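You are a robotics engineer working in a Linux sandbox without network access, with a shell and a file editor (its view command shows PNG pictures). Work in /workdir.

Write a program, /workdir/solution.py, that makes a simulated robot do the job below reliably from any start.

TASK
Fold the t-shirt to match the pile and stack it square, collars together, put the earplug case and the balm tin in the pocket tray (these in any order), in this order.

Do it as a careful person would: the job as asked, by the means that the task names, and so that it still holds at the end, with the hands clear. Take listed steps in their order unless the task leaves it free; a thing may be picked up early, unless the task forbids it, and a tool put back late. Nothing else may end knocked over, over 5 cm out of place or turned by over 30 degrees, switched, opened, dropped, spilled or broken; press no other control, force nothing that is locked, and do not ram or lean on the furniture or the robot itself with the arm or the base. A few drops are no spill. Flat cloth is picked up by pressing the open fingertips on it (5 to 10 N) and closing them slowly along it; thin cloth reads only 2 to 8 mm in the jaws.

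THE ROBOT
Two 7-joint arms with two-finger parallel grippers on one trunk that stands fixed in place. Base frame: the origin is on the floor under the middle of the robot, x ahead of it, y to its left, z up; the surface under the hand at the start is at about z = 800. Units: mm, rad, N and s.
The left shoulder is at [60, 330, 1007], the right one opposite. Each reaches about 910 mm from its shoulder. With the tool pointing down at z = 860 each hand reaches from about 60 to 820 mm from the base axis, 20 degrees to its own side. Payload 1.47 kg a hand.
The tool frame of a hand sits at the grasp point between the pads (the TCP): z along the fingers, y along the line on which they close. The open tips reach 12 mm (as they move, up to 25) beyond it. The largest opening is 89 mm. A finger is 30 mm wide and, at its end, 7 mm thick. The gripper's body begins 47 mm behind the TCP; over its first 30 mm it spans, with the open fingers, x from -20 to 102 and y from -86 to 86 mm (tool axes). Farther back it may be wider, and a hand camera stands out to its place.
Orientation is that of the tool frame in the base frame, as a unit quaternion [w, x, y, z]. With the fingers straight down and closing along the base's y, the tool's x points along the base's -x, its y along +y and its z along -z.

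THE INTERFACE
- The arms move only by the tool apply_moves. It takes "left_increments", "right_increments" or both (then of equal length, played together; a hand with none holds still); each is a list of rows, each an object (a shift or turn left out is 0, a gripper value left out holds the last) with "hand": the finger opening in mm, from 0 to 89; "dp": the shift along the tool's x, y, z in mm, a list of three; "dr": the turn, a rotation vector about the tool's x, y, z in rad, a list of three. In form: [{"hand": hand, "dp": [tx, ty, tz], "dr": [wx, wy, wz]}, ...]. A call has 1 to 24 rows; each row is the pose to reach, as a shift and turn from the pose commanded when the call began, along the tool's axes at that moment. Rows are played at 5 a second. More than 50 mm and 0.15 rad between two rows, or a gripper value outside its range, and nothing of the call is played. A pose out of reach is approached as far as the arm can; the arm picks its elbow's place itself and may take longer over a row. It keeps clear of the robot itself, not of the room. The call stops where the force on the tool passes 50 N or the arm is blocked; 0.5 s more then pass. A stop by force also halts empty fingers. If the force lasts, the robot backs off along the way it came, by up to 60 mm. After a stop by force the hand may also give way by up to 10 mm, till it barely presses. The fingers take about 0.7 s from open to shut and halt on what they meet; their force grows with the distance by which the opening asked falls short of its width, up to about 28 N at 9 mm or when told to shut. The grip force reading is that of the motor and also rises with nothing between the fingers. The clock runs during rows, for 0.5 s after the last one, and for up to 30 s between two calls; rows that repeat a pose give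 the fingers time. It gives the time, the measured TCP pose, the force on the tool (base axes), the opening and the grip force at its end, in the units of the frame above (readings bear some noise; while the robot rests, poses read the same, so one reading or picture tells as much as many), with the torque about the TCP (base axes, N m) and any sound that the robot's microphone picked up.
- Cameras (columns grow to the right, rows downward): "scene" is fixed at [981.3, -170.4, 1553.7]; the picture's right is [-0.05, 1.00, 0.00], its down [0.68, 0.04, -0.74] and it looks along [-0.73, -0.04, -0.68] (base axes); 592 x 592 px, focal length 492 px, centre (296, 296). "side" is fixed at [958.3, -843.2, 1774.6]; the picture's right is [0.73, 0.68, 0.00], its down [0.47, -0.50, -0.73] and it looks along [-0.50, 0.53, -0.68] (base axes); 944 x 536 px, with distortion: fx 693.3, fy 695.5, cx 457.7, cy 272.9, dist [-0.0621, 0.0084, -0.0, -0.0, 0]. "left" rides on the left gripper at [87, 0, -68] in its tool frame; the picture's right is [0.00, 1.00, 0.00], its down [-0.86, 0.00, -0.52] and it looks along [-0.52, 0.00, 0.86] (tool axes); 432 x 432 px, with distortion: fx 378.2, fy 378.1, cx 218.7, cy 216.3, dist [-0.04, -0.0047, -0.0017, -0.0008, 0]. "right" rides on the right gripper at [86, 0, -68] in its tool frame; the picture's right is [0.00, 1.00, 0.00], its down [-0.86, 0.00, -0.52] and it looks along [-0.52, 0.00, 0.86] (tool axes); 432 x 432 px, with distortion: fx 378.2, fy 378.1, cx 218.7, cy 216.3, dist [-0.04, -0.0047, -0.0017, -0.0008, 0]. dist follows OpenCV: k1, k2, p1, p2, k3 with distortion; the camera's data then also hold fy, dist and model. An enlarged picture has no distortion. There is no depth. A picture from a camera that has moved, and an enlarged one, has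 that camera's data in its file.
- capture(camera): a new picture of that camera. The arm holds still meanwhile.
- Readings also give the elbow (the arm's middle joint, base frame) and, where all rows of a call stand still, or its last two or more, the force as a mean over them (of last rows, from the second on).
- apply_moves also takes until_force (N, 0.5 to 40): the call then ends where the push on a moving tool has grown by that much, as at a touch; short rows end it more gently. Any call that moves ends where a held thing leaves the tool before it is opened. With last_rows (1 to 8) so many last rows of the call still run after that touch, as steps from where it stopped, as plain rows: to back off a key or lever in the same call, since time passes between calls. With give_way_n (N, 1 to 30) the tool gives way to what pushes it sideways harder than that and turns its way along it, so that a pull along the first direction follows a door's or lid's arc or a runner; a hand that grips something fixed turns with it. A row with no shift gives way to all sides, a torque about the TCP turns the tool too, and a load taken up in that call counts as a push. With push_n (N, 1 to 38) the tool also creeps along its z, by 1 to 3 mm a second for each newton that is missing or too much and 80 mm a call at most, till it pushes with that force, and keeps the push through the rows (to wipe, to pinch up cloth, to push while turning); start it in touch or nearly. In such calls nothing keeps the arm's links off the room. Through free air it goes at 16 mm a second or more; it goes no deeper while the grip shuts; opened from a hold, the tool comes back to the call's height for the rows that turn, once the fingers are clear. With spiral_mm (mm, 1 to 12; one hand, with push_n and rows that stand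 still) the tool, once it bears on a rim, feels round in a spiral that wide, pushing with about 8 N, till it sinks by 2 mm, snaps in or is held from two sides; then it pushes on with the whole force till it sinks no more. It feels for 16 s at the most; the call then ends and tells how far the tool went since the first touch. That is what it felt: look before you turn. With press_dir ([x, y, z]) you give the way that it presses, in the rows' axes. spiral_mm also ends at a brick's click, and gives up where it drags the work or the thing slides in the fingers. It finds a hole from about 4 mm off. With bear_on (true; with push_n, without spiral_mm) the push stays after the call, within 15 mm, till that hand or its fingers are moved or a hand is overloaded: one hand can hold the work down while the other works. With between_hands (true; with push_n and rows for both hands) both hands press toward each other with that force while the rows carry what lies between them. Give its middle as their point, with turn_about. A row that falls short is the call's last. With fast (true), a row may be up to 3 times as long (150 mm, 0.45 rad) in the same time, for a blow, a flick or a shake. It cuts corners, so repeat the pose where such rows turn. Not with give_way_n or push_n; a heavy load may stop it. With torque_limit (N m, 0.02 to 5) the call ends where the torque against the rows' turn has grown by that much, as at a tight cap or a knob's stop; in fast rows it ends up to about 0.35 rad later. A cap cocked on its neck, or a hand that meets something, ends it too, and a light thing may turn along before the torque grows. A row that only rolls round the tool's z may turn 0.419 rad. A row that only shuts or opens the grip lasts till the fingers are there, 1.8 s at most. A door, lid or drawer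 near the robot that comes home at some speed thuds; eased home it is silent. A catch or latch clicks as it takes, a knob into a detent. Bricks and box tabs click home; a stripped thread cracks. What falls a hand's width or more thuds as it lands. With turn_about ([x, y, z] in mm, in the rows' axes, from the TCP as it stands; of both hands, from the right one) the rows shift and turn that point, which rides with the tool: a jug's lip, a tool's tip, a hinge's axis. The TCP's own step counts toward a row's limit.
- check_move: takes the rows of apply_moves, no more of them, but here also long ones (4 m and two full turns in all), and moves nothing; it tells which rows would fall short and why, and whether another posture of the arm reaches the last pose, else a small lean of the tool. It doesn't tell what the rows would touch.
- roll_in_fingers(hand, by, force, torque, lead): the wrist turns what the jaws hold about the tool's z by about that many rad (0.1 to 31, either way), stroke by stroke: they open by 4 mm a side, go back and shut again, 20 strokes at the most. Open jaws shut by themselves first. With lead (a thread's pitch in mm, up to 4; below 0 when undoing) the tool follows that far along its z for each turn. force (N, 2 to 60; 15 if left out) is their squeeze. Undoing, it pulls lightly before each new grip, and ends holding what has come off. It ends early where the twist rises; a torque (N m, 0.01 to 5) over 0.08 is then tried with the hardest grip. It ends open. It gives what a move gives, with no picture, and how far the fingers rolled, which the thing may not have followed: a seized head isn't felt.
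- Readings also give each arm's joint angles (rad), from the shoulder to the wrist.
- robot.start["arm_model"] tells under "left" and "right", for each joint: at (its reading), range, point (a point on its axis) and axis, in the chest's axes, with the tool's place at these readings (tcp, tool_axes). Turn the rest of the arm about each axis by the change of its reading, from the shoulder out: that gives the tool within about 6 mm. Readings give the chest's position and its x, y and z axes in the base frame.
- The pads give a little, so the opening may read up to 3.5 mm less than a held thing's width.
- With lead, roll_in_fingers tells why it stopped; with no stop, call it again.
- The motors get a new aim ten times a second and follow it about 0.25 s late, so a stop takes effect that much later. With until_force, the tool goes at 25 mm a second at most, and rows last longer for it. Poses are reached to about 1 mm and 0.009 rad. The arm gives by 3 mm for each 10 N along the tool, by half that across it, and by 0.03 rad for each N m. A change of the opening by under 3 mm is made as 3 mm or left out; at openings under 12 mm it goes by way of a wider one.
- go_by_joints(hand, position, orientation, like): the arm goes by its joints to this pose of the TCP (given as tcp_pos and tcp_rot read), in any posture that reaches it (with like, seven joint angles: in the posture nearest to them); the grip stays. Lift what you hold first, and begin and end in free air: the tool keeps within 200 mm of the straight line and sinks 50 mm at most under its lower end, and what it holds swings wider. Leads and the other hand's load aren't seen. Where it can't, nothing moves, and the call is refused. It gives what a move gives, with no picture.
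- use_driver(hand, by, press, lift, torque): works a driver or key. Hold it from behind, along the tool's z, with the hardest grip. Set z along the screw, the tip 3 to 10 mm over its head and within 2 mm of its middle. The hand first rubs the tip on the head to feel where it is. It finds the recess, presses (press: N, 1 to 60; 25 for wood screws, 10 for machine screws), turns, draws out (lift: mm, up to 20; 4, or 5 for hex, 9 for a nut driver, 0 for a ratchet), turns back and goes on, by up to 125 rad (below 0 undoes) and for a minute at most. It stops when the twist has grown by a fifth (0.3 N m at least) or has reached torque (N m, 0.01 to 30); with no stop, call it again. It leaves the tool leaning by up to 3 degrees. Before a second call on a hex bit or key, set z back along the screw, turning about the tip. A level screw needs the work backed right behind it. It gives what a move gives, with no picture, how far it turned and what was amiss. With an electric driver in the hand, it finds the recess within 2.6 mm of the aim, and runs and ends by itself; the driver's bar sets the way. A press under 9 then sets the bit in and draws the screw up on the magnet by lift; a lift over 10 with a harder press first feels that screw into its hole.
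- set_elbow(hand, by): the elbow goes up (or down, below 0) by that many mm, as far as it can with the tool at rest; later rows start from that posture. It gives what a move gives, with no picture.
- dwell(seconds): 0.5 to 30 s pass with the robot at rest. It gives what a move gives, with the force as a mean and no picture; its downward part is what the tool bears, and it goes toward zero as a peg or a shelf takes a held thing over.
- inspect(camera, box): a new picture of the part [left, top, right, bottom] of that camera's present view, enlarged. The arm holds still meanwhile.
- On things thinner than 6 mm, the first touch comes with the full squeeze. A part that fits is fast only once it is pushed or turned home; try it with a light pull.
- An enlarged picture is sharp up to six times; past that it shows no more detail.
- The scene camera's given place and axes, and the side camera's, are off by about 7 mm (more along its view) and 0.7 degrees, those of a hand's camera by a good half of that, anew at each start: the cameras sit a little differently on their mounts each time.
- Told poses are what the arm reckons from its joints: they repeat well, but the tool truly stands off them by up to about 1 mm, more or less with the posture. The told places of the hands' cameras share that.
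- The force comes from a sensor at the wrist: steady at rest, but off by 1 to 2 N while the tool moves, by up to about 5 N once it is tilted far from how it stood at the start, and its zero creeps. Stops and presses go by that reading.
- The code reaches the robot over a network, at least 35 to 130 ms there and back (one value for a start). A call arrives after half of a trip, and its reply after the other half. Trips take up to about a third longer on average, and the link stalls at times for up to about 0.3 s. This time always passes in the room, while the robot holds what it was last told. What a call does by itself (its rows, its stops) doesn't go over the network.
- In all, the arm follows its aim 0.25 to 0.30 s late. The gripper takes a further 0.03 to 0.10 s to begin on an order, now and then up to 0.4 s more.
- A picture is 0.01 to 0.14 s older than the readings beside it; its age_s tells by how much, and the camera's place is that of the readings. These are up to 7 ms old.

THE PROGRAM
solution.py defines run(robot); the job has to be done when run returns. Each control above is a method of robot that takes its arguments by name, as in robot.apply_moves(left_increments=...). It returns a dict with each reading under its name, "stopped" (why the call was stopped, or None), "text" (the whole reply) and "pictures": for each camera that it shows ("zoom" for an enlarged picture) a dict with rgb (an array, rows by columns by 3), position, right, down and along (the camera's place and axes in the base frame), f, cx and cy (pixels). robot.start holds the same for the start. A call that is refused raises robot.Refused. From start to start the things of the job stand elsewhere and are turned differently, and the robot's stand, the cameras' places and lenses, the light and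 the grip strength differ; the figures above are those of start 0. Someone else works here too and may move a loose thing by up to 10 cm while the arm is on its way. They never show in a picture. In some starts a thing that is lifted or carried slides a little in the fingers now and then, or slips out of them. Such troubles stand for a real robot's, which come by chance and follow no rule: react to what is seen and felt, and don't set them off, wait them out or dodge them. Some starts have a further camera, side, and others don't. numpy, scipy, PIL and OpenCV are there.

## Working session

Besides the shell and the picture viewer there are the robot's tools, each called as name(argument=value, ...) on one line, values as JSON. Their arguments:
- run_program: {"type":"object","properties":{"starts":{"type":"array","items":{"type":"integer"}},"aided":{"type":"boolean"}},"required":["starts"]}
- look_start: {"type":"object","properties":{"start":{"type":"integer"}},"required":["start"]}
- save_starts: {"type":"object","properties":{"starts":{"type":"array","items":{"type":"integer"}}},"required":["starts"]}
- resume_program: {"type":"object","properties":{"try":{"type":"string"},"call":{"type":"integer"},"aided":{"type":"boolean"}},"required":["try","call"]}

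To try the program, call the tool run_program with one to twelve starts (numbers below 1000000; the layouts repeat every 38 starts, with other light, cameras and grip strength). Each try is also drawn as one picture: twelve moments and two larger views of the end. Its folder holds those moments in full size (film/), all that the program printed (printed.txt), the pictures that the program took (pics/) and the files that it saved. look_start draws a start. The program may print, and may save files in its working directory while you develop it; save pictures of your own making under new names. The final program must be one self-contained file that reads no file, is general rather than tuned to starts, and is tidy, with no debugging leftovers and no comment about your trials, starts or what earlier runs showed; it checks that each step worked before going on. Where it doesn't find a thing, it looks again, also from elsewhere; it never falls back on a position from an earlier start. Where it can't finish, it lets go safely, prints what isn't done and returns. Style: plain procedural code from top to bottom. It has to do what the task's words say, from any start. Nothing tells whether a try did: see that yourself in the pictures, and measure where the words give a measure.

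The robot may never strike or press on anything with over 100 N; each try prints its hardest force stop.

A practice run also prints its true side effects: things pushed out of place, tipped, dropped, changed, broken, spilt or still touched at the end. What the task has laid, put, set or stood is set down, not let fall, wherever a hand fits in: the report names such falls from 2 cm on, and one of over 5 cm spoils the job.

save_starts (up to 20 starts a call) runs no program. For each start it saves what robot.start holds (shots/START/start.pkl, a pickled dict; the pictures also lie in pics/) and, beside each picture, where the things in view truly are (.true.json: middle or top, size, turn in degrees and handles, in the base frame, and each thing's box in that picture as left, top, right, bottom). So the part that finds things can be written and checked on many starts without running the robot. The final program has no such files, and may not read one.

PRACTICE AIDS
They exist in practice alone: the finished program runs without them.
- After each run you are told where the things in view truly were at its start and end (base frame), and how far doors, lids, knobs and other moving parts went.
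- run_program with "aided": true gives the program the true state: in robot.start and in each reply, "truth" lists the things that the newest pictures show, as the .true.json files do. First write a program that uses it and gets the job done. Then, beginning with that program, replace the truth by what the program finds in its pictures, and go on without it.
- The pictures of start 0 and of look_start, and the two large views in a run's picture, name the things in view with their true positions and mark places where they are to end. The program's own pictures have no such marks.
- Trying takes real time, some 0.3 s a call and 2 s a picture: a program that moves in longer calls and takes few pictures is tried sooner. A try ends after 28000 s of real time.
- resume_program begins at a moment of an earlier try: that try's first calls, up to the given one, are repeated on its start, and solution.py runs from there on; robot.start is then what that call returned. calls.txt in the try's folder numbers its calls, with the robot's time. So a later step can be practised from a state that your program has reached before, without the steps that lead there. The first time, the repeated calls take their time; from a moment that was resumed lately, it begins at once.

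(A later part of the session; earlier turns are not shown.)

View /workdir/my/m1.png

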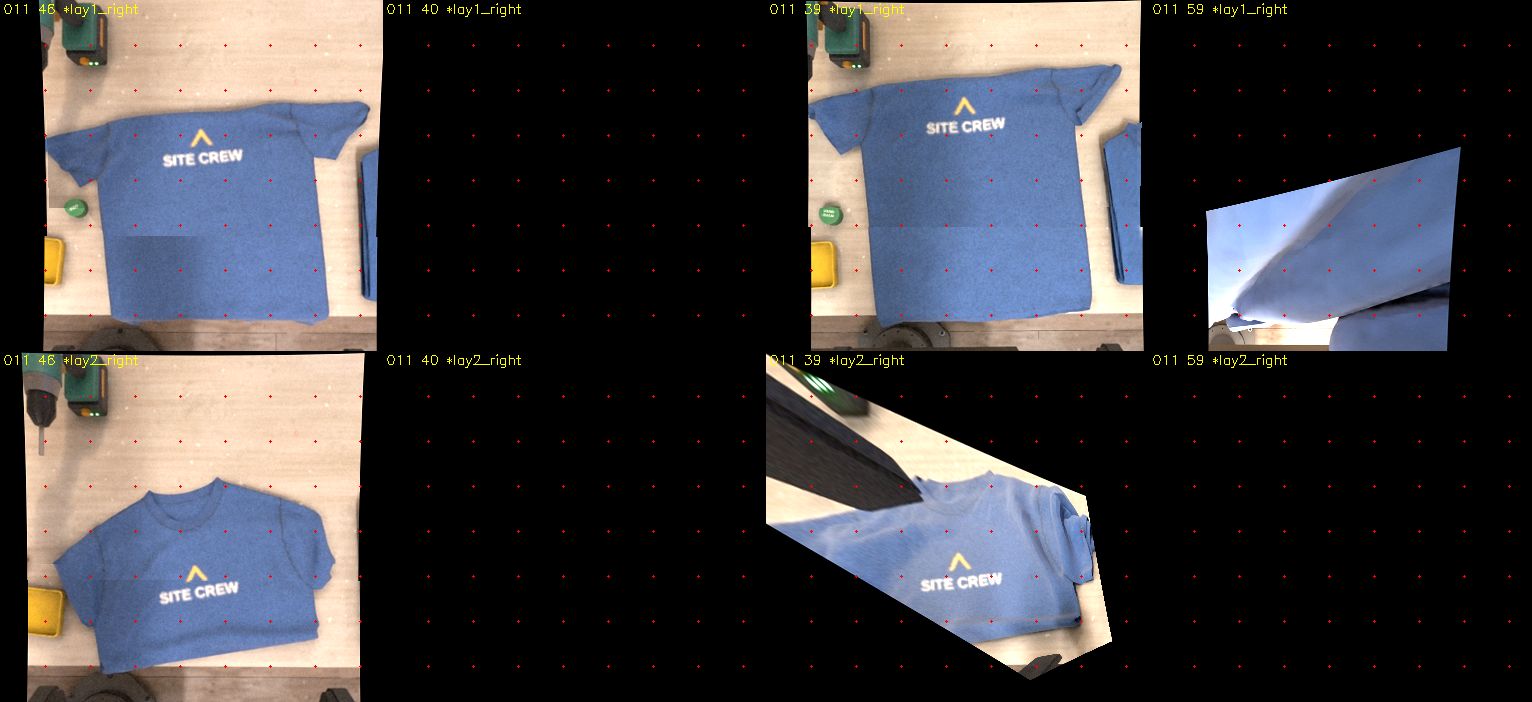

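```bash
cd /workdir; grep -h -A4 "===== air" runs/011_start46/log.txt runs/011_start38/log.txt | cut -c1-260; for r in runs/011_*; do echo $r $(grep -h "B truth" $r/log.txt | cut -c1-80) $(grep -h "^.*half" $r/log.txt| cut -c1-60) $(grep -h "TROUBLE" $r/log.txt | cut -c1-100); done; grep -h "SLABS\|push\|tcp" runs/012_start118/log.txt | cut -c1-200; cat runs/011_start46/log.txt | cut -c1-170 | sed -n 1,60p
```

```text
[211 21.5] ===== air
[216 21.5] truth {'centre': [443.0, -366.0, 1138.0], 'own_corners': [[394.0, -327.0, 1051.0], [365.0, -375.0, 1019.0], [466.0, -431.0, 945.0], [433.0, -278.0, 963.0]], 'neck': [507.0, -393.0, 1003.0], 'lies_open': 0.09, 'top_z': 1351.0}
[278 25.0]     l[ 418. -197. 1001.] F[ 0. -0.  3.] g88.7 r[ 429. -380. 1350.] F[ 0. -0. -2.] g7.1 
[282 25.0] truth {'centre': [447.0, -378.0, 1137.0], 'own_corners': [[402.0, -340.0, 1047.0], [350.0, -404.0, 1019.0], [476.0, -455.0, 949.0], [439.0, -319.0, 956.0]], 'neck': [517.0, -412.0, 1006.0], 'lies_open': 0.09, 'top_z': 1351.0}
[331 28.0]     l[ 437. -311.  974.] F[ 0. -0.  3.] g17.7 r[ 430. -380. 1350.] F[ 0. -0. -1.] g7.1 
--
[192 14.5] ===== air
[195 14.5] truth {'centre': [445.0, -282.0, 1134.0], 'own_corners': [[401.0, -248.0, 1049.0], [365.0, -311.0, 1017.0], [453.0, -342.0, 932.0], [434.0, -207.0, 959.0]], 'neck': [522.0, -328.0, 1003.0], 'lies_open': 0.09, 'top_z': 1350.0}
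[247 17.4]     l[ 418. -126.  996.] F[ 1. -0.  0.] g88.8 r[ 431. -289. 1350.] F[ 1.  0. -1.] g7.2 
[250 17.4] truth {'centre': [447.0, -284.0, 1133.0], 'own_corners': [[405.0, -247.0, 1048.0], [365.0, -301.0, 1016.0], [454.0, -344.0, 932.0], [439.0, -223.0, 957.0]], 'neck': [524.0, -335.0, 1003.0], 'lies_open': 0.09, 'top_z': 1350.0}
[296 20.0]     l[ 435. -215.  974.] F[ 1. -0.  0.] g4.1 r[ 431. -289. 1350.] F[ 0.  0. -1.] g7.2 
runs/011_start38 [521 31.4] B truth [ 404. -458.] vision [ 416. -470.] [738 45.6] half 353.99999999999994 end u 480
runs/011_start39 [498 36.5] B truth [ 616. -360.] vision [ 624. -348.] [682 51.9] half 353.99999999999994 end u 480 [995 89.9] TROUBLE no neck
runs/011_start40 [3 0.0] TROUBLE it found no way there; nothing moved
runs/011_start42 [539 35.7] B truth [ 485. -455.] vision [ 488. -464.] [779 50.7] half 353.99999999999994 end u 480
runs/011_start46 [559 40.1] B truth [ 611. -490.] vision [ 636. -502.] [811 58.0] half 352.7757516889902 end u 400
runs/011_start47 [485 33.5] B truth [ 661. -352.] vision [ 666. -354.] [711 50.7] half 353.99999999999994 end u 470
runs/011_start50 [547 35.7] B truth [ 545. -315.] vision [ 572. -302.] [766 52.0] half 354.0 end u 480 [1101 97.1] TROUBLE stopped in row 2 (left hand): the arm was blocked (arm near the other arm); the
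runs/011_start52 [530 32.6] B truth [ 619. -259.] vision [ 620. -284.] [744 48.6] half 352.7381426611896 end u 480
runs/011_start59 [785 46.0] half 63.40623170868733 end u 480 [835 48.2] TROUBLE stopped in row 8 (left hand): the force on the tool passed its limit at 59 N (the
runs/011_start62 [515 40.2] B truth [ 681. -422.] vision [ 684. -434.] [729 57.1] half 353.99999999999994 end u 480
[14 9.4] SLABS [(809.0, [547.0, -768.0], -97.0), (829.0, [543.0, -755.0], -94.0)]
[18 12.3] push -15 0
[28 13.6] tcp [ 401. -758.  818.]
[37 17.3] SLABS [(809.0, [608.0, -779.0], -96.0), (829.0, [603.0, -766.0], -94.0)]
[40 19.9] push -28 0
[44 21.3] tcp [ 456. -779.  818.]
[51 25.2] SLABS [(809.0, [668.0, -785.0], -92.0), (829.0, [661.0, -776.0], -89.0)]
[54 27.8] push 0 -15
[0 0.0] 46 {'B': 1, 'open': 60, 'arr': 1, 'over': 15, 'grip': 2, 'lift': 70}
[0 0.0] ===== heap
[1 0.0] truth {'centre': [562.0, -656.0, 845.0], 'own_corners': [[456.0, -671.0, 808.0], [573.0, -649.0, 801.0], [463.0, -728.0, 801.0], [486.0, -601.0, 801.0]], 'neck': 
[18 12.9]     l[ 400.  330. 1150.] F[ 0. -0.  4.] g88.7 r[ 527. -676. 1148.] F[-0. -0. -0.] g88.7 
[23 15.5]     l[ 400.  330. 1150.] F[ 0. -1.  3.] g88.7 r[ 561. -656. 1011.] F[-0.  0.  0.] g60.0 
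[98 18.0]     l[ 400.  330. 1150.] F[ 0. -1.  4.] g88.7 r[ 561. -657.  894.] F[0. 0. 1.] g8.0 
[211 21.5]     l[ 400.  330. 1150.] F[ 0. -0.  4.] g88.7 r[ 429. -380. 1349.] F[ 0.  0. -2.] g7.1 
[211 21.5] ===== air
[216 21.5] truth {'centre': [443.0, -366.0, 1138.0], 'own_corners': [[394.0, -327.0, 1051.0], [365.0, -375.0, 1019.0], [466.0, -431.0, 945.0], [433.0, -278.0, 963.0]], 'n
[278 25.0]     l[ 418. -197. 1001.] F[ 0. -0.  3.] g88.7 r[ 429. -380. 1350.] F[ 0. -0. -2.] g7.1 
[282 25.0] truth {'centre': [447.0, -378.0, 1137.0], 'own_corners': [[402.0, -340.0, 1047.0], [350.0, -404.0, 1019.0], [476.0, -455.0, 949.0], [439.0, -319.0, 956.0]], 'n
[331 28.0]     l[ 437. -311.  974.] F[ 0. -0.  3.] g17.7 r[ 430. -380. 1350.] F[ 0. -0. -1.] g7.1 
[331 28.0] ===== layB
[466 33.8]     l[ 514. -108. 1117.] F[ 0. -1.  2.] g4.8 r[ 578. -401.  973.] F[ 0. -0. -0.] g7.1 
[496 35.5]     l[ 506.   20. 1081.] F[ 0. -0.  2.] g4.8 r[ 578. -231.  880.] F[ 0. -0. -0.] g7.1 
[523 37.4]     l[ 507.   20. 1081.] F[ 0. -1.  1.] g4.8 r[ 577. -230.  993.] F[ 0. -0. -0.] g69.5 
[555 40.1]     l[ 507.   20. 1081.] F[ 0. -0.  2.] g4.8 r[ 494. -627. 1127.] F[-0. -0.  0.] g88.7 
[559 40.1] truth {'centre': [551.0, -243.0, 867.0], 'own_corners': [[549.0, -339.0, 809.0], [472.0, -450.0, 801.0], [611.0, -490.0, 811.0], [507.0, 28.0, 1060.0]], 'neck'
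[559 40.1] B truth [ 611. -490.] vision [ 636. -502.]
[559 40.1] pinch right [ 620. -479.] 803.0 ridge 50 yaw 50 pitch 0
[605 44.0]     l[ 507.   20. 1081.] F[ 0. -1.  2.] g4.8 r[ 621. -479.  846.] F[ 0. -0.  0.] g59.7 
[633 45.9]     l[ 507.   20. 1081.] F[ 0. -1.  2.] g4.8 r[ 620. -479.  825.] F[-0. -0.  2.] g60.0 
[633 45.9] missing {'right': np.float64(5.8)}
[645 46.8]     l[ 507.   20. 1081.] F[ 0. -1.  2.] g4.8 r[ 621. -480.  824.] F[-1. -0.  5.] g60.0 
[645 46.8] missing {'right': np.float64(3.0999999999999996)}
[675 48.9]     l[ 507.   20. 1081.] F[ 0. -1.  1.] g4.8 r[ 622. -479.  828.] F[-0.  2.  6.] g4.4 
[675 48.9] ===== spread
[750 53.5]     l[ 299. -190. 1331.] F[ 0. -0.  1.] g4.8 r[ 358. -748. 1329.] F[ 0.  0. -1.] g4.1 
[811 58.0]     l[ 290. -113. 1329.] F[ 1. -3.  1.] g4.8 r[ 365. -826. 1330.] F[-0.  3. -1.] g4.1 stopped in row 16 (right hand): the force on the tool changed by as much 
[811 58.0] half 352.7757516889902 end u 400
[814 58.0] ===== lay1
[888 63.0]     l[720. -77. 882.] F[ 1. -2.  3.] g4.8 r[ 794. -778.  881.] F[-0.  2.  0.] g4.1 
[918 65.7]     l[715. -14. 940.] F[ 0. -0.  3.] g44.9 r[ 749. -755.  951.] F[-0. -0. -0.] g44.9 
[925 70.0]     l[ 381.  299. 1121.] F[-0. -0.  0.] g88.7 r[ 609. -542. 1250.] F[ 0.  0. -0.] g88.7 
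[928 72.1]     l[ 381.  299. 1121.] F[-0. -0.  0.] g88.7 r[ 615. -463. 1335.] F[-0. -0. -0.] g88.7 
[933 74.3]     l[ 381.  299. 1121.] F[ 0. -0.  0.] g88.7 r[ 379. -461. 1338.] F[ 0.  0. -0.] g88.7 
[934 74.3] truth {'centre': [620.0, -450.0, 800.0], 'own_corners': [[335.0, -264.0, 705.0], [341.0, -696.0, 754.0], [832.0, -781.0, 806.0], [738.0, -89.0, 801.0]], 'neck'
[934 74.3] flat (array([ 466., -225.]), np.float64(95.68938856058075), np.float64(0.8709677419354839)) (array([ 500., -705.]), np.float64(-84.02495138627513), np.float64(
[934 74.3] ===== lay2
[934 74.3] pinch left [ 555. -240.] 803.0 ridge 96 yaw -84 pitch 15
[934 74.3] pinch right [ 599. -671.] 803.0 ridge 96 yaw -84 pitch 0
[942 79.6]     l[ 555. -236.  851.] F[ 0. -0.  1.] g60.0 r[ 600. -672.  846.] F[-0. -0. -0.] g60.0 
[959 81.5]     l[ 555. -236.  829.] F[-0. -0.  1.] g60.0 r[ 600. -672.  825.] F[ 0. -0.  1.] g60.0 
[959 81.5] missing {'left': np.float64(8.1), 'right': np.float64(6.9)}
[978 83.2]     l[ 555. -236.  827.] F[ 0. -1.  3.] g60.0 r[ 600. -672.  824.] F[-1.  0.  4.] g60.0 
[978 83.2] missing {'left': np.float64(5.4), 'right': np.float64(3.7)}
[1012 85.7]     l[ 555. -235.  830.] F[-0.  0.  5.] g4.1 r[ 600. -672.  828.] F[ 0. -1.  5.] g4.8 
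[1071 90.0]     l[ 719. -178. 1207.] F[-0. -0.  0.] g4.1 r[ 794. -607. 1206.] F[-0.  0. -1.] g4.4 
[1126 94.5]     l[ 350. -242.  844.] F[-1.  0. -1.] g4.1 r[ 425. -668.  842.] F[-0.  0. -0.] g4.4 
[1147 96.2]     l[ 337. -244.  869.] F[-1.  0. -0.] g44.9 r[ 398. -673.  890.] F[-0. -0. -0.] g44.4  left hand out of reach, approached as far as the arm can: row 5 (row 
[1154 100.0]     l[ 382.  300. 1120.] F[-0.  0.  0.] g88.7 r[ 508. -489. 1250.] F[ 0.  0. -0.] g88.7 
[1156 101.5]     l[ 382.  300. 1120.] F[-0. -0.  0.] g88.7 r[ 405. -421. 1336.] F[ 0.  0. -0.] g88.7 
[1162 104.2]     l[ 382.  300. 1120.] F[-0. -0.  0.] g88.7 r[ 618. -422. 1336.] F[-0.  0. -0.] g88.7 
[1163 104.2] truth {'centre': [548.0, -425.0, 807.0], 'own_corners': [[606.0, -186.0, 802.0], [690.0, -640.0, 803.0], [639.0, -650.0, 801.0], [588.0, -153.0, 824.0]], 'ne
[1163 104.2] folded (array([ 382., -456.]), np.float64(189.5902660567375), np.float64(1.0)) neck [[72.0, 381.5], [-79.0, 386.5]] sides [np.float64(243.5), np.float64(245.
[1163 104.2] ===== jp
[1163 104.2] pinch left [ 383. -314.] 806.0 ridge 10 yaw 10 pitch 18
[1163 104.2] pinch right [ 609. -276.] 806.0 ridge 10 yaw 10 pitch 0
[1175 109.4]     l[ 377. -315.  854.] F[-0. -0. -0.] g60.0 r[ 609. -276.  850.] F[ 0. -0. -0.] g60.0 
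[1195 111.2]     l[ 376. -316.  831.] F[-0. -0.  2.] g60.0 r[ 609. -276.  827.] F[-1.  0.  1.] g60.0 
```

```bash
cd /workdir; cut -c1-330 runs/011_start59/log.txt | sed -n 6,30p; python3 my/pv.py my/m1.png 5 0.8 -80,600,-750,100,803 011_start46:*layB_right 011_start59:*layB_right 011_start38:*layB_right 011_start42:*layB_right 011_start39:*layB_right 011_start47:*layB_right 011_start50:*layB_right 011_start52:*layB_right 011_start62:*layB_right
```

```text
[91 13.1]     l[ 400.  330. 1150.] F[-0.  1. -0.] g88.9 r[ 403. -480.  894.] F[0. 0. 1.] g8.1 
[199 16.3]     l[ 400.  330. 1150.] F[0. 1. 0.] g88.9 r[ 428. -290. 1350.] F[ 0.  0. -2.] g7.5 
[199 16.3] ===== air
[203 16.3] truth {'centre': [451.0, -269.0, 1143.0], 'own_corners': [[418.0, -234.0, 1054.0], [341.0, -282.0, 1012.0], [464.0, -305.0, 942.0], [446.0, -188.0, 975.0]], 'neck': [541.0, -282.0, 1018.0], 'lies_open': 0.1, 'top_z': 1349.0}
[255 19.2]     l[ 433. -107. 1013.] F[-0.  1. -0.] g88.9 r[ 428. -289. 1350.] F[ 0. -0. -2.] g7.5 
[257 19.2] truth {'centre': [451.0, -278.0, 1143.0], 'own_corners': [[417.0, -243.0, 1052.0], [337.0, -308.0, 1012.0], [458.0, -328.0, 944.0], [443.0, -213.0, 971.0]], 'neck': [539.0, -299.0, 1018.0], 'lies_open': 0.09, 'top_z': 1350.0}
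[302 21.9]     l[ 443. -204.  989.] F[-0.  1. -0.] g18.7 r[ 428. -289. 1350.] F[-0.  0. -2.] g7.5 
[302 21.9] ===== layB
[452 27.4]     l[ 411.   93. 1101.] F[ 0. -0. -2.] g6.0 r[ 476. -182.  936.] F[-0.  1.  0.] g7.5 
[481 28.6]     l[ 407.  169. 1080.] F[ 0. -0. -2.] g6.0 r[476. -80. 881.] F[-1.  1.  1.] g7.5 
[511 30.4]     l[ 407.  169. 1080.] F[ 0.  0. -1.] g6.0 r[476. -80. 993.] F[ 0. -0. -0.] g70.5 
[556 33.9]     l[ 407.  169. 1080.] F[ 0.  0. -1.] g6.0 r[ 391. -484. 1126.] F[-0.  0.  0.] g88.9 
[559 33.9] truth {'centre': [426.0, 43.0, 901.0], 'own_corners': [[365.0, 124.0, 903.0], [422.0, -252.0, 802.0], [385.0, 179.0, 960.0], [407.0, 181.0, 1060.0]], 'neck': [454.0, 217.0, 872.0], 'lies_open': 0.18, 'top_z': 1094.0}
[559 33.9] pinch right [385. 193.] 803.0 ridge 90 yaw 90 pitch 0
[649 38.2]     l[ 410.  177. 1083.] F[ 3. 14.  0.] g4.4 r[387. 129. 947.] F[ -3. -14.  -2.] g60.1  right hand out of reach, approached as far as the arm can: row 15 (row 15: the arm would meet the other arm; short by 19.0 mm and 0.052 rad)
[664 39.1]     l[ 410.  177. 1083.] F[ 3. 14.  0.] g4.4 r[387. 129. 947.] F[ -3. -14.  -2.] g60.1  right hand out of reach, approached as far as the arm can: row 1 (row 1: the arm would meet the other arm; short by 12.0 mm and 0.017 rad)
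[664 39.1] missing {'right': np.float64(7.8)}
[678 39.9]     l[ 410.  177. 1083.] F[ 3. 14.  0.] g4.4 r[387. 129. 947.] F[ -3. -14.  -2.] g60.1  right hand out of reach, approached as far as the arm can: row 1 (row 1: the arm would meet the other arm; short by 35.0 mm and 0.052 rad)
[678 39.9] missing {'right': np.float64(8.2)}
[691 40.7]     l[ 410.  177. 1083.] F[ 3. 14.  0.] g4.4 r[387. 129. 947.] F[ -3. -14.  -1.] g60.1  right hand out of reach, approached as far as the arm can: row 1 (row 1: the arm would meet the other arm; short by 36.0 mm and 0.052 rad)
[691 40.7] missing {'right': np.float64(7.7)}
[704 41.6]     l[ 410.  177. 1083.] F[ 3. 14.  0.] g4.4 r[387. 129. 947.] F[ -3. -14.  -2.] g60.1  right hand out of reach, approached as far as the arm can: row 1 (row 1: the arm would meet the other arm; short by 37.0 mm and 0.052 rad)
[704 41.6] missing {'right': np.float64(7.8)}
[718 42.4]     l[ 410.  177. 1083.] F[ 3. 14.  1.] g4.4 r[387. 129. 947.] F[ -3. -14.  -2.] g60.1  right hand out of reach, approached as far as the arm can: row 1 (row 1: the arm would meet the other arm; short by 37.0 mm and 0.052 rad)
[730 43.2]     l[ 410.  177. 1083.] F[ 3. 14.  1.] g4.4 r[387. 129. 947.] F[ -3. -14.  -2.] g60.1  right hand out of reach, approached as far as the arm can: row 1 (row 1: the arm would meet the other arm; short by 37.0 mm and 0.052 rad)
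```

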